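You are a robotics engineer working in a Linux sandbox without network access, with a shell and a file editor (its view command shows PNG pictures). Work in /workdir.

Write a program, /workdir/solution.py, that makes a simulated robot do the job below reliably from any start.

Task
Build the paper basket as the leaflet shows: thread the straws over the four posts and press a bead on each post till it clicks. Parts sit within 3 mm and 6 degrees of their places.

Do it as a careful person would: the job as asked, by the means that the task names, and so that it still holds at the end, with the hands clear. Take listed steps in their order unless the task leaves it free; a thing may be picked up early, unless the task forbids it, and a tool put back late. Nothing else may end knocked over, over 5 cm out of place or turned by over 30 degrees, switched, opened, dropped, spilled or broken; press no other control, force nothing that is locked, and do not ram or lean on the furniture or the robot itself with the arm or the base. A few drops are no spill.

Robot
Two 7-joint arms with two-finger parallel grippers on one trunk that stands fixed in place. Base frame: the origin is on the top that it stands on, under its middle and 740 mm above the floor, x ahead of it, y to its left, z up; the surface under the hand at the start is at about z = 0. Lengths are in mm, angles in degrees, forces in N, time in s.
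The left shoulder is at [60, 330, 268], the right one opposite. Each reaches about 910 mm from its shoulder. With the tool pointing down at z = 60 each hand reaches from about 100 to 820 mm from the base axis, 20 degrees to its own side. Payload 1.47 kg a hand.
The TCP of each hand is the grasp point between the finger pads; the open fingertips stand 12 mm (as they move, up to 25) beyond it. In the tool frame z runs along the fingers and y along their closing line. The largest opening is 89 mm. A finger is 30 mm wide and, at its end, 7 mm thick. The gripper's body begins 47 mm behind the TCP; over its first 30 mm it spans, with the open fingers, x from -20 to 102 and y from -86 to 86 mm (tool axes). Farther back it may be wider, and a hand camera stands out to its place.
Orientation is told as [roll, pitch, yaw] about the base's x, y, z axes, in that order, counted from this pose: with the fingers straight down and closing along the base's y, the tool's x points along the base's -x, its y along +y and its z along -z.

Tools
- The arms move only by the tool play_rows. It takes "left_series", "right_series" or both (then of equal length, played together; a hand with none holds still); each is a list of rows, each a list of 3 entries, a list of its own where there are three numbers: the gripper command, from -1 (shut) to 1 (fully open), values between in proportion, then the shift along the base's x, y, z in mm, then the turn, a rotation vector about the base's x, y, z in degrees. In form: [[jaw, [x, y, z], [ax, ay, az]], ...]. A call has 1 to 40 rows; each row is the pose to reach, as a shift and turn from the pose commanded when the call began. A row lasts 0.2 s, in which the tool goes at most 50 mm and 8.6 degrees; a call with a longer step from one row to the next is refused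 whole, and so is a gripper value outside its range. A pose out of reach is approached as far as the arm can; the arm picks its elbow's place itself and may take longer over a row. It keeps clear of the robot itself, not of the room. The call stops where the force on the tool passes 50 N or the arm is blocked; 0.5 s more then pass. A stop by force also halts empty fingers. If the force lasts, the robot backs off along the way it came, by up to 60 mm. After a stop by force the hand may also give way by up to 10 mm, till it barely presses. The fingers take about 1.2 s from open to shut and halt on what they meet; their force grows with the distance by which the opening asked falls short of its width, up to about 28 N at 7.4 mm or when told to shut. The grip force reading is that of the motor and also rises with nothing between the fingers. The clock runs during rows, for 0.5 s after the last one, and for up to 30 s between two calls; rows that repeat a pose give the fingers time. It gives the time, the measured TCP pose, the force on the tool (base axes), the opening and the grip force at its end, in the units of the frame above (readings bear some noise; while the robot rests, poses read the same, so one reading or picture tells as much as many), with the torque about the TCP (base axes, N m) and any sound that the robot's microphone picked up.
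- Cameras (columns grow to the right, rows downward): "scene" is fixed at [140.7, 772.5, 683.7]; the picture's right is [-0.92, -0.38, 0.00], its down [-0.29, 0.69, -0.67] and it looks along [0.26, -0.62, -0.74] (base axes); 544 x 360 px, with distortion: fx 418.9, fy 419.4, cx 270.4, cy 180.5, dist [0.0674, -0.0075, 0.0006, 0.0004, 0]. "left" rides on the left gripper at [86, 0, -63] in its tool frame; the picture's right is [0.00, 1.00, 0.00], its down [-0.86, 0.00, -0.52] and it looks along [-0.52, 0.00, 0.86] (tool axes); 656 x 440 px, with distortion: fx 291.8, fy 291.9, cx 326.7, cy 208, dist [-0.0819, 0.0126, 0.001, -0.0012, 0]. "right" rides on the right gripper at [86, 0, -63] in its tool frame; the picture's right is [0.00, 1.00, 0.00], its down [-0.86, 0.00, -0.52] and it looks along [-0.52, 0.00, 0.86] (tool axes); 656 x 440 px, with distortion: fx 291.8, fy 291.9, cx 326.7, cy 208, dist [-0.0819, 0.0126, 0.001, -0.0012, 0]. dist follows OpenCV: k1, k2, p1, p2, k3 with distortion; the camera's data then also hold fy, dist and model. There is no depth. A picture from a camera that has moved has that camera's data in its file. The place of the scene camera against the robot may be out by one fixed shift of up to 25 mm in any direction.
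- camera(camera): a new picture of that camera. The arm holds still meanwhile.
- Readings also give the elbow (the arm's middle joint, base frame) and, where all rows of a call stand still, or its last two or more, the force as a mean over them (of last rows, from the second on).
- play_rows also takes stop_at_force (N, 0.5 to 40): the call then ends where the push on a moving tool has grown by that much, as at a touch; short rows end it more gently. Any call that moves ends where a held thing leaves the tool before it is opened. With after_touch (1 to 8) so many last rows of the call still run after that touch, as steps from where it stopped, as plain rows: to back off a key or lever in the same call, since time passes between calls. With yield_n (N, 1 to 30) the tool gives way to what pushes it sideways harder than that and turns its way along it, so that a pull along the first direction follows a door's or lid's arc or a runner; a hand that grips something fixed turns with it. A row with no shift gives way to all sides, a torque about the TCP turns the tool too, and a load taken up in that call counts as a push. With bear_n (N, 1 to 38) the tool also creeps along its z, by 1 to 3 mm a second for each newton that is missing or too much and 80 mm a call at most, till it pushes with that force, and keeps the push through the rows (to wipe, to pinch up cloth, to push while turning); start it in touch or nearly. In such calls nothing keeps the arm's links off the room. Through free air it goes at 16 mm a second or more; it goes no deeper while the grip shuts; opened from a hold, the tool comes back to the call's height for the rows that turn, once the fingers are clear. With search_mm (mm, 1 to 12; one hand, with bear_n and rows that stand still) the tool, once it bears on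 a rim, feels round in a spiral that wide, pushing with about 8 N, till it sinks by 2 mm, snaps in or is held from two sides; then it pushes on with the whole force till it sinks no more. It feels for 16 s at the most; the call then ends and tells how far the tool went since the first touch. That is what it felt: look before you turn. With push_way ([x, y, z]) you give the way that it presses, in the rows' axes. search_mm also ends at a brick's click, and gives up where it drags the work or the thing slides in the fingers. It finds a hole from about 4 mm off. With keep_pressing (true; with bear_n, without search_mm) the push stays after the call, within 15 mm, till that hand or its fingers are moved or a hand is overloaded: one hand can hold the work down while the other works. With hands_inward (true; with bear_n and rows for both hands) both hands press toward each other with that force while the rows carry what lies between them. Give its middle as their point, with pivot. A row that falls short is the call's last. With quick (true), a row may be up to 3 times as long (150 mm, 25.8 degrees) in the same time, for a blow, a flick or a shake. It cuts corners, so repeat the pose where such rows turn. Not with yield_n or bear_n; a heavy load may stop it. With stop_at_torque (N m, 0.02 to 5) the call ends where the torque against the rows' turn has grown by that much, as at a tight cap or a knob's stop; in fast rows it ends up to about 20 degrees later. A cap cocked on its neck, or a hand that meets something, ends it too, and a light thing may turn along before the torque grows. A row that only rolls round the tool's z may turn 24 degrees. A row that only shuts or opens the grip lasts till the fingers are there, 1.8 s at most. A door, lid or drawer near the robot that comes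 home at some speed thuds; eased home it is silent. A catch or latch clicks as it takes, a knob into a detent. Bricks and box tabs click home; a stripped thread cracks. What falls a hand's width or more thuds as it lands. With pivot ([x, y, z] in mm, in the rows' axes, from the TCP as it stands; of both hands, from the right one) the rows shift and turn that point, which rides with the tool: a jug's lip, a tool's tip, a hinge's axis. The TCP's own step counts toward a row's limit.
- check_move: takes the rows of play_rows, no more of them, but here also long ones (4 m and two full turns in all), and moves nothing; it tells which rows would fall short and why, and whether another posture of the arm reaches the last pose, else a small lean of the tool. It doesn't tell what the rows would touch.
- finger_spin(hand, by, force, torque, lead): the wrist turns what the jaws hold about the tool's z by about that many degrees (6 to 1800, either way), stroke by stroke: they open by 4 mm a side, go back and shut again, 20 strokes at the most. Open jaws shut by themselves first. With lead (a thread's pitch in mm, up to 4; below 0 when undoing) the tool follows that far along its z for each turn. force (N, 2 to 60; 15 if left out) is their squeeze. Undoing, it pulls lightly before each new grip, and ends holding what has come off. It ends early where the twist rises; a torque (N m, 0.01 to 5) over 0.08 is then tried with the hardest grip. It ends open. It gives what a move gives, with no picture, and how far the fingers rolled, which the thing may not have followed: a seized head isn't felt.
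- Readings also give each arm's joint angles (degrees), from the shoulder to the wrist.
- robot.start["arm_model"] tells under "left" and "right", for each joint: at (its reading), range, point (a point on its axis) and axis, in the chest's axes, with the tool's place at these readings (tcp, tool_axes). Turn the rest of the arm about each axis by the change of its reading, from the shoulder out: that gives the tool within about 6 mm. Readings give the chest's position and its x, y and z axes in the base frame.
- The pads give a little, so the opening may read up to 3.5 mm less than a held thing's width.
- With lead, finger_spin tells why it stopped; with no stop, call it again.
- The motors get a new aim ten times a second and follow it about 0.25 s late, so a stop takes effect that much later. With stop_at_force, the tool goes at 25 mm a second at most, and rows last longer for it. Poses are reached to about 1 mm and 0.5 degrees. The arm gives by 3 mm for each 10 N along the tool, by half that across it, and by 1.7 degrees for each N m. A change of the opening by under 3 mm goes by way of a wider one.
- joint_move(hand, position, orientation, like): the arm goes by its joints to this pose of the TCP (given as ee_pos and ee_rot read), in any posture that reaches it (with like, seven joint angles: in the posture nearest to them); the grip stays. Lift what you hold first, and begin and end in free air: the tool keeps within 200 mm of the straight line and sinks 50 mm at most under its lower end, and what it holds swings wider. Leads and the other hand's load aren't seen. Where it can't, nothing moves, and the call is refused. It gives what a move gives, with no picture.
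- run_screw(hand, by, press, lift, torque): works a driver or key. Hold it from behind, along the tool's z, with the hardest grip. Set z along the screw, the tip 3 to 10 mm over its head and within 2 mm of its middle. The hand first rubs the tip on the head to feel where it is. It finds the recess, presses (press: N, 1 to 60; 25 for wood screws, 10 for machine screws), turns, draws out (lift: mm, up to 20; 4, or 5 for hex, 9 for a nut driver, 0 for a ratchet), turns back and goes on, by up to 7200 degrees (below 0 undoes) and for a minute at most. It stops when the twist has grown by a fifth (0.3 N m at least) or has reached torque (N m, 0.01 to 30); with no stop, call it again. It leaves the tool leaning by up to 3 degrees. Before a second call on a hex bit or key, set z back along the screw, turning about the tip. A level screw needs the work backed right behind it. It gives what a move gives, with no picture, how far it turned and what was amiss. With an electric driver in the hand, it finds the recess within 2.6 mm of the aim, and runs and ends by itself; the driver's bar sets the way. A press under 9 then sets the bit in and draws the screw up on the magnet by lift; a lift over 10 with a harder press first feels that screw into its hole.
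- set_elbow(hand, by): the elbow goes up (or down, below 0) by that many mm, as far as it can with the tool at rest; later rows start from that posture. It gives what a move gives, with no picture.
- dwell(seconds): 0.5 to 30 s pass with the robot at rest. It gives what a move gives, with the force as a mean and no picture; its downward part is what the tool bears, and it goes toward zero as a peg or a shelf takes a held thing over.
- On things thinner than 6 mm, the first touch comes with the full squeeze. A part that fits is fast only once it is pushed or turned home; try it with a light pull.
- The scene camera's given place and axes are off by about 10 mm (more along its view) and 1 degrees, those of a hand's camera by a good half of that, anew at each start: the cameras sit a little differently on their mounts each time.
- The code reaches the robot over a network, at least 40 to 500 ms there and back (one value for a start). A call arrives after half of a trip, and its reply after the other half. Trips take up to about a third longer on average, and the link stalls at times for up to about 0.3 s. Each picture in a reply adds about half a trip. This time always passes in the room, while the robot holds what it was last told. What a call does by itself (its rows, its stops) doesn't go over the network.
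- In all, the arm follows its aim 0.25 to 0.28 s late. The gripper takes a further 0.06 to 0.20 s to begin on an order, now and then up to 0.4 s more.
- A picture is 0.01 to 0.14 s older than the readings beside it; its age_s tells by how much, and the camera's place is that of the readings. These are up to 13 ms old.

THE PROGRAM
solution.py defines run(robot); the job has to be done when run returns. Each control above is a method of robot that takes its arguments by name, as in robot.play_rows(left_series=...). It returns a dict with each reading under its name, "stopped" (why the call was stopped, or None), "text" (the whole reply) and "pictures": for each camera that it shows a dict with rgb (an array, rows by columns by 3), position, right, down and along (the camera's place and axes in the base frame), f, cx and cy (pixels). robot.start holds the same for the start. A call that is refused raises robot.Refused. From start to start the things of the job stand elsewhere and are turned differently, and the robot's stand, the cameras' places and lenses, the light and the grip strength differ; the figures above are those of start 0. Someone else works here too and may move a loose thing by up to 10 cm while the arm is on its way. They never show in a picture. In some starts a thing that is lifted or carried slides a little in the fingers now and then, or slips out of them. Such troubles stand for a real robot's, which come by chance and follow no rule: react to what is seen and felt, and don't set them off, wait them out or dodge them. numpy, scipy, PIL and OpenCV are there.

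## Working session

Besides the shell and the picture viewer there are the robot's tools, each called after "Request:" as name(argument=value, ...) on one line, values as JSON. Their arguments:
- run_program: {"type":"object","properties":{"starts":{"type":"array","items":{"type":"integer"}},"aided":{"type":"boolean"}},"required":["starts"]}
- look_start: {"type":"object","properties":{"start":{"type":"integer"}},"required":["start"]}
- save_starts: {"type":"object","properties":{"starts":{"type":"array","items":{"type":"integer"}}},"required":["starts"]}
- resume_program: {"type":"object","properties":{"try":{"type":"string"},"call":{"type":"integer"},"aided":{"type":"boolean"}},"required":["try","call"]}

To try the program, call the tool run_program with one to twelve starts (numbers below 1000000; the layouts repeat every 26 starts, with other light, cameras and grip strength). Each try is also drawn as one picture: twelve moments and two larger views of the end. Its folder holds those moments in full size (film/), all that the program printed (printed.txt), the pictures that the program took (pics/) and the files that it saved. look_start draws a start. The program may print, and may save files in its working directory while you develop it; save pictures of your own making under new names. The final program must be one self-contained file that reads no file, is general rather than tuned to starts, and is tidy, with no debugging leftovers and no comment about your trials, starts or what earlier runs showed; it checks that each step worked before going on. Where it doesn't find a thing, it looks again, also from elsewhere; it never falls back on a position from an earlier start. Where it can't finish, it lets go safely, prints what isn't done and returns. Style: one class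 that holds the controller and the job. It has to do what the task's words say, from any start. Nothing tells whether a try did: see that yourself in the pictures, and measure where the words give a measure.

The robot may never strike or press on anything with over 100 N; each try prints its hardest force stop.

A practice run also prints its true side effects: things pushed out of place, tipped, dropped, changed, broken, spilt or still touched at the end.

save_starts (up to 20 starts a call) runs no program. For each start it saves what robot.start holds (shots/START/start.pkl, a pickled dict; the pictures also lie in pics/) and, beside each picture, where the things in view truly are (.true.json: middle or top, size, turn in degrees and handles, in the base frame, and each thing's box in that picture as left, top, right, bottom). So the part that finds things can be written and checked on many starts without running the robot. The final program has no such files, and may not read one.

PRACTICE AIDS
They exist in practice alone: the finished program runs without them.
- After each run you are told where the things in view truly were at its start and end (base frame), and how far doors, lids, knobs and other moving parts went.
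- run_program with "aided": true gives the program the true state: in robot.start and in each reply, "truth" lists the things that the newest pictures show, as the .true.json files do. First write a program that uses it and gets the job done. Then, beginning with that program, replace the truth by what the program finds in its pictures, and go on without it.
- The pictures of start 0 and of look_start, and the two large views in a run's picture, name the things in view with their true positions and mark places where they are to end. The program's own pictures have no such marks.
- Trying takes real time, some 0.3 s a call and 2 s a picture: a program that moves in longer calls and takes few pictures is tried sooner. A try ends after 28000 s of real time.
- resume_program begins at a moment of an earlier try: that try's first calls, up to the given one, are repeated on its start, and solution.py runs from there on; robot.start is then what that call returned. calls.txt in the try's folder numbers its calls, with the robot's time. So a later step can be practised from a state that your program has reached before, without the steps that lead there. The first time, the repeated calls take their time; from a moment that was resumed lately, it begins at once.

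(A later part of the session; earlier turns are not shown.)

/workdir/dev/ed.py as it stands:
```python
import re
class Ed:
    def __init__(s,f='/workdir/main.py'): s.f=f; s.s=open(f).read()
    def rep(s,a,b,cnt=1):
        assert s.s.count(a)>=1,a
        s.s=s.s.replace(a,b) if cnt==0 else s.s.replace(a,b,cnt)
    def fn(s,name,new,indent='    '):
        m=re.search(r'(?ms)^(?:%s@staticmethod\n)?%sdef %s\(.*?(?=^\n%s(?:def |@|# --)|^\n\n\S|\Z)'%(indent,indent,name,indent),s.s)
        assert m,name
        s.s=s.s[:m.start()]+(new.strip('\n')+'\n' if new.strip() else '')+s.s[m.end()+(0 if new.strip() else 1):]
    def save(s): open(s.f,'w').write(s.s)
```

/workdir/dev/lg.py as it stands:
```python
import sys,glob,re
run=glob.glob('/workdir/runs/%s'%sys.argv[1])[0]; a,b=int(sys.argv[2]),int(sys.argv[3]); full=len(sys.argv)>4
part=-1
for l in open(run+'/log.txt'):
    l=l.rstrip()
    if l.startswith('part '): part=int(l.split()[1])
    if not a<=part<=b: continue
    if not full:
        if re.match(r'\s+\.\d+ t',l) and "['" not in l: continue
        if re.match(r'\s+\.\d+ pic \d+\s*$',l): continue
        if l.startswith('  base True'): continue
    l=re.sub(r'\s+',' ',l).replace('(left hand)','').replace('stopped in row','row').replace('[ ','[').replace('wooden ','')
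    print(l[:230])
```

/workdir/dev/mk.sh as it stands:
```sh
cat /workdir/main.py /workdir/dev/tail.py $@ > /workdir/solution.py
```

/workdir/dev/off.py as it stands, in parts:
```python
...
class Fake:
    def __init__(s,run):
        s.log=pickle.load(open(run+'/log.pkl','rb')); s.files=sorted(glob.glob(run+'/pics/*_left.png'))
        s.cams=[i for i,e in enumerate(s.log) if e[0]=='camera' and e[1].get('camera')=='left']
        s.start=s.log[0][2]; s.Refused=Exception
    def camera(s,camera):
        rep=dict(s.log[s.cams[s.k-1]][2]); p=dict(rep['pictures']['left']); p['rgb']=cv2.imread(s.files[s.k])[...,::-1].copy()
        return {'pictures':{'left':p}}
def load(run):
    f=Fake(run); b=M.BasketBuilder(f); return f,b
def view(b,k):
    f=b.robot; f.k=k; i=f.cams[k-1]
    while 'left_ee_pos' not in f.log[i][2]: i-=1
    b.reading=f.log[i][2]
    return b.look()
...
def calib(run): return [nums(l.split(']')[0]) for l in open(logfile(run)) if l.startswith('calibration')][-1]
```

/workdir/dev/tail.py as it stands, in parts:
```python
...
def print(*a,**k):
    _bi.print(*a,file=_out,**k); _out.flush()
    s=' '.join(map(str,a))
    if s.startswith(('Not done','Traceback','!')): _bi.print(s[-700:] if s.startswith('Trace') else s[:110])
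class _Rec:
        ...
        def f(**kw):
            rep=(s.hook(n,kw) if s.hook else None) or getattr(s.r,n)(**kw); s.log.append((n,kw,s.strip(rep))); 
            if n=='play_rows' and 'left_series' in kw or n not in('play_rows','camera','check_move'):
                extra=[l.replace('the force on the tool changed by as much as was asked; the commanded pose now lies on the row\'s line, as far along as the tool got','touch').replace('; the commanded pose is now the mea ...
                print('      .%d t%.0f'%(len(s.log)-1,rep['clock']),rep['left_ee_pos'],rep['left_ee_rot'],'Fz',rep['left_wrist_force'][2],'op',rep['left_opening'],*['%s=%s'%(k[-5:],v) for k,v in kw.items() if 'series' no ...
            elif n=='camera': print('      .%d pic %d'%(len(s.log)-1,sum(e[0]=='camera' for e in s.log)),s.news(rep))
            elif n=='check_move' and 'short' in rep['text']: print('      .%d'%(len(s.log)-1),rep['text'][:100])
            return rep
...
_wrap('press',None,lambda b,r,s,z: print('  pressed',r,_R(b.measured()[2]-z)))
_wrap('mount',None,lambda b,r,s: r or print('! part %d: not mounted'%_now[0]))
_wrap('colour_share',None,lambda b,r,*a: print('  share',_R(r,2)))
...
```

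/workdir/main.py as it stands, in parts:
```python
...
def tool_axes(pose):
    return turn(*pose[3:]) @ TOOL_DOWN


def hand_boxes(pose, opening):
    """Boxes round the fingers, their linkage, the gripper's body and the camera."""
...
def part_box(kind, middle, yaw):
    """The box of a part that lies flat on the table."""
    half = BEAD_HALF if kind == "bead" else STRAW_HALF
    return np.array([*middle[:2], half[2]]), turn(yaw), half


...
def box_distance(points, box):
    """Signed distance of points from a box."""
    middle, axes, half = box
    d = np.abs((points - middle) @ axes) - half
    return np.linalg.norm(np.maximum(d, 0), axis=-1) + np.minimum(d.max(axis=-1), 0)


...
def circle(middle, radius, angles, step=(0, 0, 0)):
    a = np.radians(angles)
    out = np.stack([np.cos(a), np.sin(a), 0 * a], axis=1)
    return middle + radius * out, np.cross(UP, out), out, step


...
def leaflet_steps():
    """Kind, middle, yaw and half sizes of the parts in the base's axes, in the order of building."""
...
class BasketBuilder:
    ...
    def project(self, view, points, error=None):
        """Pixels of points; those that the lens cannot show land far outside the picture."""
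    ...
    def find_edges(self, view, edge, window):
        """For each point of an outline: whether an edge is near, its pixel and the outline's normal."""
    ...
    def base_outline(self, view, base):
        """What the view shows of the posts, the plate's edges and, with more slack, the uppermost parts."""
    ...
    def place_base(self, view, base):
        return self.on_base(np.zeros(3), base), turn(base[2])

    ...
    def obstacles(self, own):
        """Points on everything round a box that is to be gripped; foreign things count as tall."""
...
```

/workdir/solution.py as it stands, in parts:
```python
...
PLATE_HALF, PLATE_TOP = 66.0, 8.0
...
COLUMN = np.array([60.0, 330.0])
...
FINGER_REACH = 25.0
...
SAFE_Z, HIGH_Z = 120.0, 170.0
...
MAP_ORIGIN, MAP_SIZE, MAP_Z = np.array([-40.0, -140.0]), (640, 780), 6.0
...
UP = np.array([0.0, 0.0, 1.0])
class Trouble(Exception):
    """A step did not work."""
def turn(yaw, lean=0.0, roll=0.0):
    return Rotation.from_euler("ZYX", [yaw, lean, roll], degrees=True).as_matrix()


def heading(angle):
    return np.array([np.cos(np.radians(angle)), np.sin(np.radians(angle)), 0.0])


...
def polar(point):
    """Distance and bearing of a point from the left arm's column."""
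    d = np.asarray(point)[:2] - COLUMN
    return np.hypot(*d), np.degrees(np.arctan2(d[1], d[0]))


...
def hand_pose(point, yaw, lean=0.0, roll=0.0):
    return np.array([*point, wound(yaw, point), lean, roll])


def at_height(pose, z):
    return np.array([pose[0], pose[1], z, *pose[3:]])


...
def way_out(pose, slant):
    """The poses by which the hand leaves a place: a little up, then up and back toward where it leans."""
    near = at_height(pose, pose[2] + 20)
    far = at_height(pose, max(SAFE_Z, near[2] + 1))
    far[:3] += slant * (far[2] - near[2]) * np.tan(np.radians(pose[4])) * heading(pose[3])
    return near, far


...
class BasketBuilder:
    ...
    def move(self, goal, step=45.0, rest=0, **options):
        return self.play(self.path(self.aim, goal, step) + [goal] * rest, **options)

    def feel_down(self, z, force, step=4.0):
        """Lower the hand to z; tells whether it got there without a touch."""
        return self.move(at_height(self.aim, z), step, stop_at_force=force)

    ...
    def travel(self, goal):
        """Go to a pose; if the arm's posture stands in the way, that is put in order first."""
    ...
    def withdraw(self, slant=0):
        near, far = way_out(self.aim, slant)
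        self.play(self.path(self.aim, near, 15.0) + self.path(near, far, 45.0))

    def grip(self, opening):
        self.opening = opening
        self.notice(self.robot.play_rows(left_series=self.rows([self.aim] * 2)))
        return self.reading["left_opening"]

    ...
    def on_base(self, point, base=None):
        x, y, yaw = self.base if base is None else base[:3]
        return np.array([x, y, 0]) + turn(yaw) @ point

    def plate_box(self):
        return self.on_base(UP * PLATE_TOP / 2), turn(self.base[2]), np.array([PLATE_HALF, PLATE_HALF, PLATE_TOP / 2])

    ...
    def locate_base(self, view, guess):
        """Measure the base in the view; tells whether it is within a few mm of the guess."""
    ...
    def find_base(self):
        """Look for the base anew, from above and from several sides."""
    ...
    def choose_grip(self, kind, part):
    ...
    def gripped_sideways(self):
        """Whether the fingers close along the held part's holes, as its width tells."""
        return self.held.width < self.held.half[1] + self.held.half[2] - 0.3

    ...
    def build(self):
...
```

```bash
cd /workdir && python3 dev/lg.py 019_start29 13 13 | cut -c1-150 | head -24; python3 dev/lg.py 019_start38 12 13 | cut -c1-150;  python3 dev/lg.py 019_start37 4 4 | cut -c1-150;python3 dev/lg.py 019_start32 1 1 | cut -c1-150; grep -h -B3 "slipped" runs/019*/log.txt | grep "left the" | cut -c1-170
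```

```text
part 13
 take bead [202.3 227.2 7.5] 0.0 grip [204.1 228.1 31.1 -333.7 35. 0. ] shift 0 op 30.0 slant 1 cost 49.4
 LAY DOWN [-13. 0. 20. -35. 0.] 18.0
 .228 t435 [236.1, 182.3, 40.0] [-0.2, 35.1, 26.1] Fz 0.2 op 18.0 force=3 ['row 12 : touch']
 .231 pic 51 ['teal straw [433. 224. 58.] y-109.0 t0', 'bead [417. 176. 71.] y-156.0 t0', 'bead [251. 183. 8.] y-89.0 t90']
 take bead [252.4 183.7 7.5] 0.0 grip [247. 181.1 27. -333.7 0. 0. ] shift -6 op 30.0 slant 0 cost 0.3
 .239 pic 53 ['HELD [-3.8 -0.1 18.2] tilt 90']
 in hand [-6.2 0. 19.6 0. 0. ] None 24/24@-0
! part 13: not mounted
 LAY DOWN [-6.2 0. 19.6 0. 0. ] 18.5
 .243 t467 [336.1, 143.2, 26.7] [-0.2, 0.1, -108.7] Fz 0.2 op 18.5 force=3 ['row 19 : touch']
 .246 pic 54 ['bead [335. 140. 8.] y-56.0 t90']
 take bead [334.2 142. 7.5] 0.0 grip [336.9 136.6 27. -243.7 0. 0. ] shift -6 op 30.0 slant 0 cost 16.8
 .254 pic 56 ['HELD [-7.5 -0.1 19.3] tilt 90']
 in hand [-6.5 0. 20.2 0. 0. ] None 18/24@0
! part 13: not mounted
 LAY DOWN [-6.5 0. 20.2 0. 0. ] 15.2
 .258 t500 [337.7, 144.2, 27.2] [0.2, -0.2, -109.3] Fz 1.7 op 15.2 force=3 ['row 19 : touch']
 take bead [336.9 137.1 7.5] 0.0 grip [331.2 139.1 27. -379.2 0. 0. ] shift -6 op 30.0 slant 0 cost 28.4
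 .269 pic 59 ['HELD [-4.6 -0. 18.3] tilt 90']
 in hand [-6.2 0. 19.1 0. 0. ] [-5.2 -0.2 19.1 -90. -0. ] 24/24@-0
! part 13: not mounted
 LAY DOWN [-5.2 -0.2 19.1 -90. -0. ] 17.0
 .273 t547 [330.3, 124.8, 24.2] [0.7, 65.2, -108.7] Fz 1.4 op 17.0 force=3 ['row 19 : touch']
part 12
 take bead [185.2 309.2 7.5] 0.0 grip [188.1 318.3 29.6 -287.4 50. 0. ] shift 0 op 30.0 slant 1 cost 63.3
! part 12: the fingers missed a bead part
 stray None
 take bead [190.4 205.7 7.5] 0.0 grip [189.8 203.7 31.1 -107.6 35. 0. ] shift 0 op 30.0 slant 1 cost 48.6
 LAY DOWN [-12.8 0. 20.3 -35. 0. ] 16.7
 .235 t474 [190.6, 140.8, 31.4] [0.1, 34.8, -107.6] Fz 1.0 op 16.7 force=3 ['row 12 : touch']
 .238 pic 57 ['bead [191. 141. 8.] y24.0 t0']
 posture [0.7, -43.9, 73.1, 151.5, 16.6, 71.6, 121.4]
 posture now [3.9, -41.8, -2.8, 140.3, -1.9, 81.6, 2.0]
 take bead [190.4 139.7 7.5] 0.0 grip [192.2 145.4 27. -107.6 0. 0. ] shift -6 op 30.0 slant 0 cost 0.9
 .249 pic 59 ['HELD [-4.4 -0.3 18.8] tilt 0']
 in hand [-5.7 0. 19.3 0. 0. ] [-4.6 -0.1 19.3 -0. 0. ] 24/24@-0
 .251 t509 [270.1, 301.7, 90.6] [0.1, 0.2, 87.6] Fz 0.8 op 16.8 force=3 ['heard: snap', 'row 22 : touch']
 pressed True 0.8
 .254 pic 60 ['bead [270. 306. 71.] y-136.0 t0']
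 share 1.0
part 13
 take bead [184.6 309.2 7.5] 0.0 grip [189.7 317.2 29.6 -302.6 50. 0. ] shift 0 op 30.0 slant 1 cost 60.8
 .258 t524 [190.0, 318.2, 35.7] [-0.4, 49.8, 57.0] Fz 1.0 op 29.9 force=4 ['row 13 : touch']
! part 13: the fingers missed a bead part
 .263 pic 62 ['blue straw [269. 255. 14.] y-93.0 t0', 'black straw [317. 203. 25.] y-3.0 t0', 'teal straw [269. 256. 58.] y-94.0 t0']
 stray None
 take bead [185.1 310.8 7.5] 0.0 grip [186. 309. 31.1 -62.6 35. 0. ] shift 0 op 30.0 slant 1 cost 63.5
 LAY DOWN [-11.6 0. 19.9 -35. 0. ] 18.2
 .286 t593 [234.0, 154.5, 30.0] [0.1, 34.8, -82.4] Fz 0.4 op 18.2 force=3 ['row 12 : touch']
 .289 pic 71 ['bead [234. 156. 8.] y-18.0 t0']
 take bead [233.3 154.8 7.5] 0.0 grip [232.5 160.8 27. -82.6 0. 0. ] shift -6 op 30.0 slant 0 cost 5.9
 .297 pic 73 ['HELD [-5.2 0.1 18.5] tilt 0']
 in hand [-6.4 0. 18.2 0. 0. ] [-5.2 -0.1 18.2 -0. 0. ] 24/24@-0
 .299 t618 [266.6, 211.6, 89.6] [-0.1, 0.2, -92.9] Fz -0.7 op 18.0 force=3 ['heard: snap', 'row 22 : touch']
 pressed True 0.9
 .302 pic 74 ['black straw [321. 304. 25.] y177.0 t0', 'bead [266. 206. 71.] y-29.0 t0']
 share 1.0
part 4
 take purple [398.6 49. 5.5] 89.6 grip [398.6 49. 27. -270.4 0. 0. ] shift 0 op 26.0 slant 0 cost 1.2
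 .73 t139 [398.8, 49.6, 26.6] [0.1, -0.3, 89.8] Fz 1.6 op 25.9 force=4 ['row 10 : touch']
! part 4: the fingers missed a purple part
 .79 pic 20 ['purple straw [463. 85. 6.] y-89.0 t0']
 stray None
 take purple [462.6 84. 5.5] 90.8 grip [462.6 84. 27. -89.2 0. 0. ] shift 0 op 26.0 slant 0 cost 0.0
 .101 pic 29 ['HELD [1.4 -0.4 21.3] tilt 1']
 in hand [-0.2 0. 21.7 0. 0. ] [1.3 -0. 21.7 0. -0.1] 62/63@0
 .104 t205 [386.6, 253.7, 57.0] [-0.1, 0.1, 109.7] Fz 1.7 op 13.4 force=5 ['row 10 : touch']
 pressed True -0.2
 .107 pic 30 ['purple straw [386. 252. 36.] y110.0 t0']
 share 0.89
part 1
 take blue [273.2 405.2 5.5] 84.3 grip [273.2 405.2 27. -95.7 0. 0. ] shift 0 op 26.0 slant 0 cost 0.0
 .31 t65 [272.6, 405.4, 34.1] [-0.2, -0.1, -95.8] Fz -0.3 op 26.0 force=4 ['row 10 : touch']
! part 1: the fingers missed a blue part
 .36 pic 11 ['blue straw [253. 477. 6.] y-97.0 t0']
 stray None
 take blue [252.4 475.8 5.5] 82.6 grip [252.4 475.8 27. -97.4 0. 0. ] shift 0 op 26.0 slant 0 cost 0.1
 .58 pic 20 ['HELD [1.2 0.3 22.3] tilt 0']
 in hand [-0.1 0. 21.9 0. 0. ] [1.4 0.2 21.9 0. -0.1] 63/63@0
 .61 t126 [302.4, 240.9, 35.3] [0.0, -0.1, -96.7] Fz 0.7 op 12.6 force=5 ['row 15 : touch']
 pressed True -0.1
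 .64 pic 21 ['blue straw [303. 242. 14.] y-97.0 t0']
 share 0.61
      .159 t314 [353.0, 218.6, 119.8] [0.4, -0.1, -89.8] Fz 0.0 op 0.0 ['heard: thud', 'stopped in row 6 (left hand): the held thing left the tool']
      .37 t86 [312.9, 239.1, 119.0] [0.0, -0.2, 99.2] Fz 0.3 op 0.1 force=3 ['stopped in row 2 (left hand): the held thing left the tool']
      .246 t551 [289.9, 396.3, 91.6] [0.0, 50.0, 41.9] Fz 1.4 op 0.2 force=3 ['heard: thud', 'stopped in row 5 (left hand): the held thing left the tool']
      .254 t482 [136.5, 105.7, 119.3] [0.2, 50.1, -99.9] Fz -0.1 op 0.0 force=3 ['stopped in row 1 (left hand): the held thing left the tool']
```

```bash
cd /workdir/dev && python3 - <<'E'
import re
s=open('off.py').read()
s=s.replace("s.files=sorted(glob.glob(run+'/pics/*_left.png'))","s.files=sorted(glob.glob(run+'/pics/*_left.png'),key=lambda f:int(f.split('/')[-1].split('_')[0]))")
open('off.py','w').write(s)
E
sed -n 60,100p off.py; ls ../runs/019_start39/pics | head -8; python3 lg.py 019_start38 12 12 f | cut -c1-150 | sed -n 1,12p; python3 lg.py 019_start29 13 13 f | cut -c1-150 | sed -n 1,16p
```

```text
    m,res=b.last_fit; _,pts,px,out=m[0]
    im=(np.clip(v.image*0.6,0,1)**gamma*255).astype(np.uint8)[...,::-1]
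    x0,y0,x1,y1=box or (0,0,656,440)
    c=cv2.resize(im[y0:y1,x0:x1],None,fx=sc,fy=sc,interpolation=cv2.INTER_CUBIC)
    for p,r in zip(px,res):
        cv2.circle(c,tuple(((p-[x0,y0]+0.5)*sc-0.5).round().astype(int).tolist()),1,(0,255,0) if abs(r)<0.8 else (0,0,255),-1)
    return c[::-1,::-1].copy()
PAL=np.array([[0,0,0],[170,170,170],[230,170,90],[90,140,190],[255,0,255],[255,60,0],[50,50,50],[200,60,120],[180,180,0],[0,220,240]],np.uint8)
def lab(l): return PAL[l]
def mapimg(m): return PAL[m][::-1,::-1].copy()
import os
def logfile(run): return run+'/log.txt' if os.path.exists(run+'/log.txt') else run+'/printed.txt'
def calib(run): return [nums(l.split(']')[0]) for l in open(logfile(run)) if l.startswith('calibration')][-1]
000_left.json
000_left.png
000_right.json
000_right.png
000_scene.json
000_scene.png
004_left.json
004_left.png
part 12
 .205 t399 [213.3, 398.2, 121.1] [-0.3, 49.6, 72.7] Fz 0.2 op 30.4
 .206 pic 47
 base True [318. 253.7 -92.6] 241/255
 take bead [185.2 309.2 7.5] 0.0 grip [188.1 318.3 29.6 -287.4 50. 0. ] shift 0 op 30.0 slant 1 cost 63.3
 .207 t407 [188.1, 318.2, 36.7] [0.4, 49.9, 73.1] Fz 0.2 op 30.4 force=4 ["left hand out of reach, approached as far as the arm can: row 12 (row 12: t
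 .208 t408 [188.1, 318.1, 36.8] [0.4, 49.9, 73.0] Fz -0.2 op 30.4
 .209 t410 [209.8, 391.6, 119.8] [0.2, 49.7, 73.0] Fz 0.4 op 30.4
! part 12: the fingers missed a bead part
 .210 t411 [209.3, 391.2, 169.6] [0.3, 49.6, 73.1] Fz 0.3 op 30.4
 .211 t417 [319.1, 254.0, 190.4] [0.1, 14.9, -106.5] Fz 0.2 op 30.4
 .212 pic 48
part 13
 .221 t418 [246.0, 252.0, 119.8] [-0.4, 35.4, 26.1] Fz 0.7 op 29.9
 .222 pic 50
 take bead [202.3 227.2 7.5] 0.0 grip [204.1 228.1 31.1 -333.7 35. 0. ] shift 0 op 30.0 slant 1 cost 49.4
 .223 t424 [203.1, 227.7, 31.3] [-0.3, 35.4, 26.1] Fz 0.5 op 29.9 force=4
 .224 t426 [203.1, 227.7, 31.3] [-0.3, 35.4, 26.1] Fz 0.8 op 18.0
 .225 t427 [245.6, 250.1, 121.6] [-0.4, 35.3, 26.1] Fz -0.2 op 18.0
 LAY DOWN [-13. 0. 20. -35. 0.] 18.0
 .227 t431 [234.6, 183.1, 120.1] [-0.3, 35.4, 26.1] Fz 0.6 op 18.0
 .228 t435 [236.1, 182.3, 40.0] [-0.2, 35.1, 26.1] Fz 0.2 op 18.0 force=3 ['row 12 : touch']
 .229 t437 [236.3, 182.3, 40.1] [-0.2, 35.0, 26.2] Fz 0.2 op 30.0
 .230 t438 [235.0, 183.5, 118.6] [-0.3, 34.9, 26.2] Fz 0.9 op 30.0
 .231 pic 51 ['teal straw [433. 224. 58.] y-109.0 t0', 'bead [417. 176. 71.] y-156.0 t0', 'bead [251. 183. 8.] y-89.0 t90']
 .233 t442 [248.4, 180.0, 121.0] [0.1, 0.2, 26.2] Fz -0.2 op 30.0
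 .234 pic 52
 take bead [252.4 183.7 7.5] 0.0 grip [247. 181.1 27. -333.7 0. 0. ] shift -6 op 30.0 slant 0 cost 0.3
```

```bash
cd /workdir/dev && python3 - <<'E'
import re
s=open('off.py').read()
s=s.replace("p['rgb']=cv2.imread(s.files[s.k])","p['rgb']=cv2.imread(s.file(s.k))")
s=s.replace("    def camera(s,camera):","    def file(s,k): return s.files[k]\n    def camera(s,camera):")
open('off.py','w').write(s)
E
cat > t19.py <<'E'
from off import *
import sys
def base_fit(run,k,base,n):
    f,b=load(run); b.mount_error=calib(run)[3:]; b.base=np.array(base); b.placed=M.leaflet_steps()[:n]
    v=view(b,k); own=b.base_outline(v,b.base); o,ax=b.place_base(v,b.base)
    edge=np.hstack([own[:,:3]@ax.T,own[:,3:]]); edge[:,0]+=o
    good,px,out=b.find_edges(v,edge,4); p0=b.project(v,edge[:,0]); r=np.sum((px-p0)*out,1)
    im=(np.clip(v.image*0.6,0,1)**0.7*255).astype(np.uint8)[...,::-1]
    x0,y0=np.maximum(p0.min(0).astype(int)-30,0); x1,y1=p0.max(0).astype(int)+30
    sc=3; c=cv2.resize(im[y0:y1,x0:x1],None,fx=sc,fy=sc,interpolation=cv2.INTER_CUBIC)
    for p,g,e in zip(p0,good,r): cv2.circle(c,tuple(((p-[x0,y0]+0.5)*sc-0.5).round().astype(int).tolist()),2,(0,255,0) if g and abs(e)<1.2 else (0,0,255),-1)
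    print(v.pose,len(own)); return c
c=base_fit('../runs/019_start39',15,[354.2,242.9,-83.4],2); cv2.imwrite('a.png',c); print(c.shape)
import pickle
L=pickle.load(open('../runs/019_start38/log.pkl','rb')); print([l for l in L[207][2]['text'].split('\n') if 'reach' in l],L[207][2]['left_joint angles'],L[204][2]['text'])
E
python3 t19.py
```

```text
[456.6 342.  119.6 -93.5   0.1  -0.1] 108
(525, 870, 3)
["left hand out of reach, approached as far as the arm can: row 12 (row 12: the arm would meet the robot's body; short by 4.0 mm and 0.0 degrees)"] [35.1, -55.2, -100.7, 167.0, -34.9, 66.4, -118.0] every row is in reach
```

View /workdir/dev/a.png

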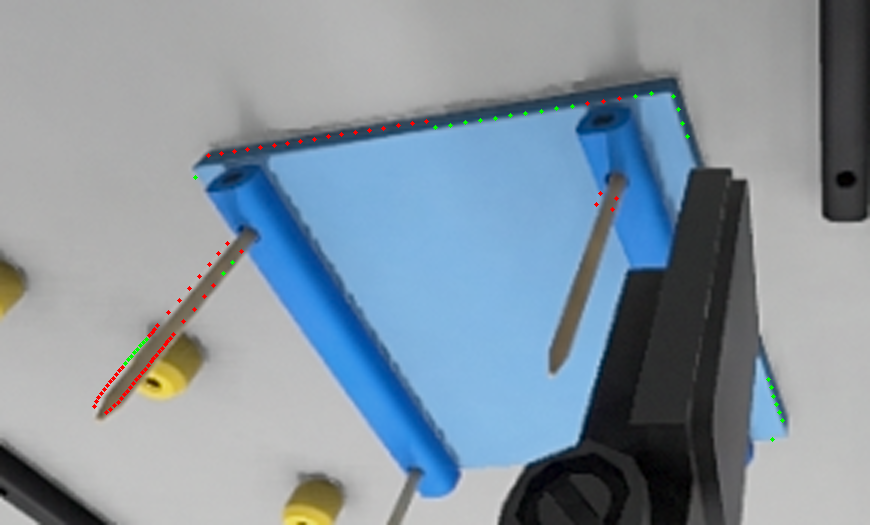

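```bash
cd /workdir/dev && cat > t20.py <<'E'
from off import *
def near(run,pose,op,base,n):
    f,b=load(run); b.base=np.array(base,float); b.placed=M.leaflet_steps()[:n]
    pose=np.array(pose,float); ob=b.obstacles(M.part_box('bead',pose[:2],0))
    for i,bx in enumerate(M.hand_boxes(pose,op)):
        d=M.box_distance(ob,bx); j=d.argmin(); print(i,d[j].round(1),ob[j],'tool',(ob[j]-pose[:3])@M.tool_axes(pose))
near('../runs/019_start29',[236.1,182.3,40,26.1,35.1,0],18,[386,241,-110],13); print()
near('../runs/019_start38',[190,318.2,35.7,57,49.8,0],30,[319,254,-93],13)
E
python3 t20.py; python3 lg.py 019_start38 13 13 f | sed -n 1,9p | cut -c1-200; sed -n 254,268p ../runs/019_start35/log.txt | cut -c1-120; python3 - <<'E'
import pickle
for r,i in (('019_start29',228),('019_start38',258)):
    L=pickle.load(open('../runs/%s/log.pkl'%r,'rb')); x=L[i][2]; print(x['left_joint angles'],x['left_elbow'],x['left_wrist_force'],x['left_torque'],[l for l in x['text'].split('\n') if 'stopp' in l])
E
```

```text
0 10.1 [320.01 209.22  77.  ] tool [-50.07 -12.75 -80.41]
1 68.3 [311.02 200.18  63.  ] tool [-48.26 -16.9  -62.03]
2 59.8 [301.41 201.55   8.  ] tool [-73.31 -11.44 -12.41]
3 47.6 [311.02 200.18  52.  ] tool [-54.58 -16.9  -53.03]
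4 28.3 [311.02 200.18  63.  ] tool [-48.26 -16.9  -62.03]
5 63.2 [301.41 201.55   8.  ] tool [-73.31 -11.44 -12.41]
6 50.2 [306.54 209.8   52.  ] tool [-54.75  -6.29 -53.14]
7 36.2 [320.01 213.02  77.  ] tool [-51.43  -9.33 -81.37]

0 22.4 [263.64 315.48  78.  ] tool [  7.89 -63.24 -56.2 ]
1 46.8 [263.64 315.48  78.  ] tool [  7.89 -63.24 -56.2 ]
2 43.2 [257.82 309.44  24.5 ] tool [-27.66 -61.65 -15.37]
3 29.7 [258.04 313.77  41.  ] tool [-17.48 -59.48 -28.89]
4 2.5 [258.04 313.77  41.  ] tool [-17.48 -59.48 -28.89]
5 76.5 [256.54 323.36   8.  ] tool [-47.35 -53.   -13.11]
6 74.6 [258.04 313.77  41.  ] tool [-17.48 -59.48 -28.89]
7 73.1 [256.54 323.36   8.  ] tool [-47.35 -53.   -13.11]
part 13
 .256 t516 [234.7, 391.6, 118.9] [-0.4, 50.0, 57.1] Fz 0.1 op 29.9
 .257 pic 61
 base True [317.8 253.7 -92.9] 247/248
 take bead [184.6 309.2 7.5] 0.0 grip [189.7 317.2 29.6 -302.6 50. 0. ] shift 0 op 30.0 slant 1 cost 60.8
 .258 t524 [190.0, 318.2, 35.7] [-0.4, 49.8, 57.0] Fz 1.0 op 29.9 force=4 ['row 13 : touch']
 .259 t525 [190.0, 318.2, 35.7] [-0.4, 49.8, 57.1] Fz 0.9 op 29.9
 .260 t527 [230.2, 381.3, 120.1] [-0.3, 49.8, 57.1] Fz 0.5 op 29.9
! part 13: the fingers missed a bead part
      .185 t349 [220.3, 140.5, 27.7] [-0.1, -0.3, 79.6] Fz 0.1 op 30.0 force=4 
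      .186 t350 [220.3, 140.5, 27.7] [-0.2, -0.3, 79.6] Fz -0.1 op 17.8 
      .187 t352 [219.2, 140.8, 122.5] [-0.2, -0.3, 79.6] Fz 0.6 op 17.8 
      .188 t358 [354.8, 157.7, 119.9] [-0.2, -0.2, -100.5] Fz 0.9 op 17.8 
      .189 pic 47 ['HELD [-4.7  0.1 19.9] tilt 0']
  base False [ 348.   239.7 -100.1] 53/84 54/84
      .190 t359 [347.9, 238.8, 190.3] [-0.3, 14.7, -107.4] Fz -0.4 op 17.8 
      .191 pic 48 ['HELD [-4.  -0.2 19.9] tilt 15']
  base True [ 348.   240.2 -100.3] 149/149
      .192 t367 [355.7, 157.0, 120.4] [-0.1, 0.0, -100.7] Fz -0.1 op 17.8 
      .193 pic 49 ['HELD [-4.1  0.1 20.4] tilt 1']
  base False [ 348.   240.2 -100.3] 56/84 55/84
      .194 t368 [349.5, 240.1, 191.3] [-0.4, 14.8, -107.6] Fz 0.2 op 17.8 
      .195 pic 50 ['HELD [-4.2  0.3 19.9] tilt 15']
  base True [ 347.8  239.8 -100.4] 137/137
[27.8, -2.1, -8.2, 157.8, 30.3, 54.3, -158.6] [97.6, 315.4, 562.5] [0.3, -0.2, 0.2] [0.01, 0.0, 0.04] ["stopped in row 12 (left hand): the force on the tool changed by as much as was asked; the commanded pose now lies on the row's line, as far along as the tool got"]
[51.0, -50.6, -100.7, 162.5, -30.7, 67.9, -125.4] [-45.4, 543.3, 447.4] [-0.6, -0.2, 1.0] [-0.02, -0.01, 0.0] ["stopped in row 13 (left hand): the force on the tool changed by as much as was asked; the commanded pose now lies on the row's line, as far along as the tool got"]
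```

```bash
cd /workdir/dev && sed -i '/^c=base_fit/,$d' t19.py && sed -i 's/def base_fit(run,k,base,n):/def base_fit(run,k,base,n,sc=3):/; s/    sc=3; c=/    c=/' t19.py && python3 - <<'E'
from t19 import *
c=base_fit('../runs/019_start35',47,[348,239.8,-100.3],11,2); cv2.imwrite('a.png',c); print(c.shape)
E
sed -n 268,280p ../runs/019_start35/log.txt | cut -c1-120; python3 - <<'E'
import glob,re,numpy as np
S={}
for f in glob.glob('/workdir/runs/01[89]*/log.txt'):
    L=open(f).read().split('\n'); part=0
    for i,l in enumerate(L):
        if l.startswith('part '): part=int(l.split()[1])
        if l.startswith('  base') and i+1<len(L):
            kind='hover' if L[i+1].startswith('  in hand') else 'confirm' if L[i+1].startswith('  share') else None
            if kind:
                sh=max((int(a)/int(b),int(b)) for a,b in re.findall(r'(\d+)/(\d+)',l)); S.setdefault((kind,part),[]).append(sh)
for k in sorted(S):
    a=np.array(S[k]); print(k,len(a),'share min %.2f med %.2f'%(a[:,0].min(),np.median(a[:,0])),'n',a[:,1].min(),np.median(a[:,1]))
E
```

```text
[ 354.8  157.7  119.9 -100.5   -0.2   -0.2] 102
(476, 728, 3)
  base True [ 347.8  239.8 -100.4] 137/137
      .196 t376 [353.5, 156.8, 122.2] [-0.1, -0.3, -100.6] Fz -1.0 op 17.8 
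      .197 pic 51 ['HELD [-3.7  0.2 20.2] tilt 0']
  base True [ 347.9  239.8 -100.3] 62/84 62/84
  in hand [-5.2  0.  20.2  0.   0. ] [-4.  -0.2 20.2 -0.   0. ] 24/24@-0
      .198 t377 [388.8, 185.1, 120.5] [-0.1, -0.4, -100.6] Fz 0.4 op 17.8 
      .199 t382 [387.9, 184.4, 91.3] [-0.1, -0.3, -100.6] Fz 0.5 op 17.8 force=3 ['heard: snap', 'stopped in row 21 (lef
  pressed True 0.6
      .200 t384 [388.6, 185.2, 91.3] [-0.1, -0.3, -100.6] Fz 0.0 op 29.7 
      .201 t385 [387.9, 184.8, 119.9] [0.0, -0.3, -100.6] Fz 0.4 op 29.7 
      .202 pic 52 ['black straw [357. 288.  25.] y169.0 t0', 'wooden bead [388. 181.  71.] y179.0 t0']
  base True [ 348.1  239.  -100.9] 151/187 150/187
  share 1.0
('confirm', 0) 18 share min 0.86 med 0.96 n 367.0 368.0
('confirm', 1) 17 share min 0.88 med 0.96 n 318.0 319.0
('confirm', 2) 17 share min 0.78 med 0.90 n 308.0 310.0
('confirm', 3) 17 share min 0.85 med 0.93 n 278.0 279.0
('confirm', 4) 17 share min 0.87 med 0.98 n 330.0 334.0
('confirm', 5) 17 share min 0.87 med 0.96 n 320.0 323.0
('confirm', 6) 17 share min 0.72 med 0.94 n 298.0 300.0
('confirm', 7) 17 share min 0.76 med 0.96 n 285.0 287.0
('confirm', 8) 16 share min 0.84 med 0.93 n 238.0 239.0
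('confirm', 9) 16 share min 0.84 med 0.91 n 181.0 197.0
('confirm', 10) 17 share min 0.81 med 0.90 n 126.0 187.0
('confirm', 11) 17 share min 0.86 med 0.92 n 138.0 186.0
('confirm', 12) 18 share min 0.73 med 0.92 n 167.0 210.0
('confirm', 13) 19 share min 0.75 med 0.93 n 146.0 224.0
('hover', 0) 22 share min 0.79 med 0.97 n 216.0 278.5
('hover', 1) 18 share min 0.87 med 0.98 n 169.0 232.0
('hover', 2) 18 share min 0.82 med 0.96 n 177.0 221.5
('hover', 3) 17 share min 0.84 med 1.00 n 146.0 193.0
('hover', 4) 17 share min 0.81 med 0.98 n 169.0 197.0
('hover', 5) 17 share min 0.92 med 0.98 n 180.0 226.0
('hover', 6) 17 share min 0.80 med 0.95 n 175.0 209.0
('hover', 7) 17 share min 0.86 med 0.96 n 162.0 208.0
('hover', 8) 19 share min 0.77 med 0.96 n 159.0 200.0
('hover', 9) 17 share min 0.91 med 0.96 n 116.0 149.0
('hover', 10) 17 share min 0.74 med 0.93 n 78.0 83.0
('hover', 11) 17 share min 0.83 med 0.93 n 78.0 84.0
('hover', 12) 28 share min 0.85 med 0.97 n 100.0 104.0
('hover', 13) 27 share min 0.75 med 0.97 n 98.0 106.0
```

View /workdir/dev/a.png

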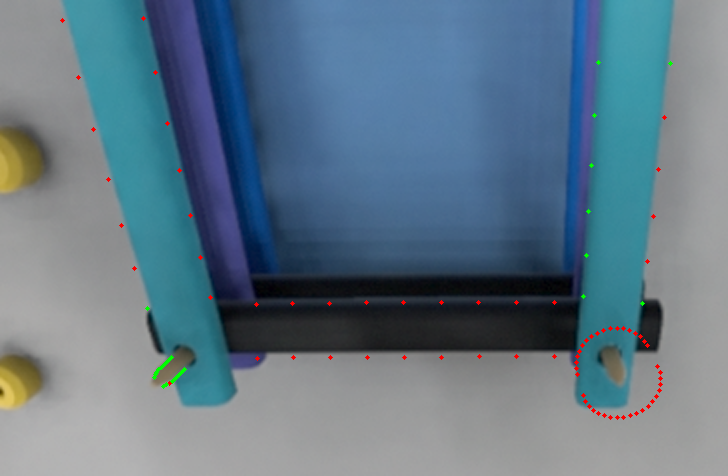

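```bash
cd /workdir/dev && python3 - <<'E'
from ed import Ed
e=Ed()
e.rep("spans = [((-40, -55, -200), (40, 55, -77))","spans = [((-47, -55, -200), (47, 55, -77))")
e.rep('''    def locate_base(self, view, guess):
        """Measure the base in the view; tells whether it is within a few mm of the guess."""
        best = (0.7, None)
''','''    def locate_base(self, view, guess, share=0.7):
        """Measure the base in the view; tells whether this share of its outline shows within a few mm of the guess."""
        best = (share, None)
''')
e.rep('''        for _ in range(3):
            way = self.choose_grip(kind, part)
''','''        for attempt in range(4):
            way = self.choose_grip(kind, part)
''')
e.rep('''            if len(self.base_outline(view, self.base)) > 90 and not self.locate_base(view, self.base):
                raise Trouble("the base is not where it was")
''','''            if attempt == 0 and len(self.base_outline(view, self.base)) > 90 and not self.locate_base(view, self.base):
                self.find_base()
                continue
''')
e.rep('''        for nudge in (0, 0, 1.3, -1.3):
''','''        share = 0.7
        for nudge in (0, 0, 1.3, -1.3):
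''')
e.rep('''            if not self.locate_base(view, self.base):
                self.find_base()
                if polar''','''            if not self.locate_base(view, self.base, share):
                self.find_base()
                share = 0.5
                if polar''')
e.rep("felt=False, askew=0)","felt=False, unsure=False)")
e.rep("self.held.askew = 45","self.held.unsure = True")
e.rep('''        self.feel_down(way.pose[2] - 3, 3, 8.0)
        self.regrip_yaw = way.pose[3] + (90 if self.gripped_sideways() else self.held.askew)
''','''        for step in (8.0, 2.0):
            if self.aim[2] > way.pose[2] + 4:
                self.feel_down(way.pose[2] - 3, 3, step)
        self.regrip_yaw = way.pose[3] + (90 if self.gripped_sideways() else 45 * self.held.unsure)
''')
e.rep('''        along = np.linspace(-1, 1, 9)[:, None] * (0 if bead else 62)
''','''        along = np.linspace(-2, 2, 17)[:, None] * (0 if bead else 62)
''')
e.rep('''                cells = (point + along * heading(yaw)[:2] - MAP_ORIGIN).astype(int)
                gap = room[tuple(cells.T)].min() if (cells < MAP_SIZE).all() else 0
                if gap > 16:
                    cost''','''                cells = np.clip(point + along * heading(yaw)[:2] - MAP_ORIGIN, 0, np.subtract(MAP_SIZE, 1)).astype(int)
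                gaps = room[tuple(cells.T)]
                if gaps[4:-4].min() > 16:
                    gap = gaps.min() if self.held.unsure else gaps[4:-4].min()
                    cost''')
e.rep('''    def put_right(self, step):''','''    def rake(self, place):
        """Draw a bead that lies inside the basket to the middle, under the tips of the shut fingers."""
        offset = turn(self.base[2]) @ np.clip((place - self.on_base(place * UP)) @ turn(self.base[2]), -26, 26)
        self.opening = 0.0
        self.travel(hand_pose((*(self.base[:2] + offset[:2]), SAFE_Z), self.base[2]))
        self.feel_down(PLATE_TOP + FINGER_REACH + 8, 2)
        self.move(self.aim - [*offset[:2], 0, 0, 0, 0], 4.0, stop_at_force=10)
        self.withdraw()
        self.opening = self.way.opening

    def put_right(self, step):''')
e.rep('''            way = self.choose_grip(step.kind, part)
            self.opening = way.opening
            self.travel(at_height(way_out(way.pose, way.slant)[1], HIGH_Z))
''','''            way = self.choose_grip(step.kind, part)
            if step.kind == "bead" and way.cost > 30 and np.abs((part[0] - self.plate_box()[0]) @ turn(self.base[2])).max() < 42:
                self.rake(part[0])
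                raise Trouble("a bead lies in the basket")
            self.opening = way.opening
            self.travel(at_height(way_out(way.pose, way.slant)[1], HIGH_Z))
''')
e.save()
E
cat > x4.py <<'E'
# drop parts on purpose at random poses over the basket or the table
P_DROP={'bead':0.45,'straw':0.3}; MAXD=6; OVER=0.75
def _main(rec):
    b=BasketBuilder(rec); rng=np.random.default_rng(int(abs(rec.start['left_ee_pos'][0]*1000+rec.start['left_ee_pos'][1]*10))+SEED)
    st=SimpleNamespace(n=0,last=-1)
    mount=b.mount
    def m(step):
        bead=step.kind=='bead'
        if st.n<MAXD and st.last!=len(b.placed) and rng.random()<P_DROP['bead' if bead else 'straw']:
            st.n+=1; st.last=len(b.placed)
            p=b.base[:2]+rng.uniform(-1,1,2)*(42 if bead else 65) if rng.random()<OVER else np.array([rng.uniform(270,420),rng.choice([70,420])+rng.uniform(-40,40)])
            if polar(p)[0]<215: p=COLUMN+215*heading(polar(p)[1])[:2]
            b.travel(hand_pose((*p,SAFE_Z),polar(p)[1]-180+rng.uniform(-120,120)))
            z=[0,0,0]; rec.r.play_rows(left_series=[[-0.3,z,z]]*2); rec.r.dwell(seconds=1)
            print('! part %d: DROP'%len(b.placed)); b.grip(0.0)
        return mount(step)
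    b.mount=m
    b.build()
SEED=0
E
cd .. && python3 -c "import main" && sed -i "s/^def _tinit(s,\*a): .*/_cnt={}\ndef _tinit(s,*a):\n    Exception.__init__(s,*a); k=(_now[0],str(a)); _cnt[k]=_cnt.get(k,0)+1; print(('! ' if _cnt[k]<3 and 'slipped' not in k[1] or 'slipped' in k[1] and SHOW_SLIP else '# ')+'part %d:'%_now[0],*a)\nSHOW_SLIP=True/" dev/tail.py && echo "SHOW_SLIP=False" >> dev/x4.py && sed -i "s/print('! part %d: not mounted'/print('# part %d: not mounted'/" dev/tail.py && sh dev/mk.sh dev/x4.py && python3 -c "import ast;ast.parse(open('solution.py').read())"
```

```text
(no output)
```

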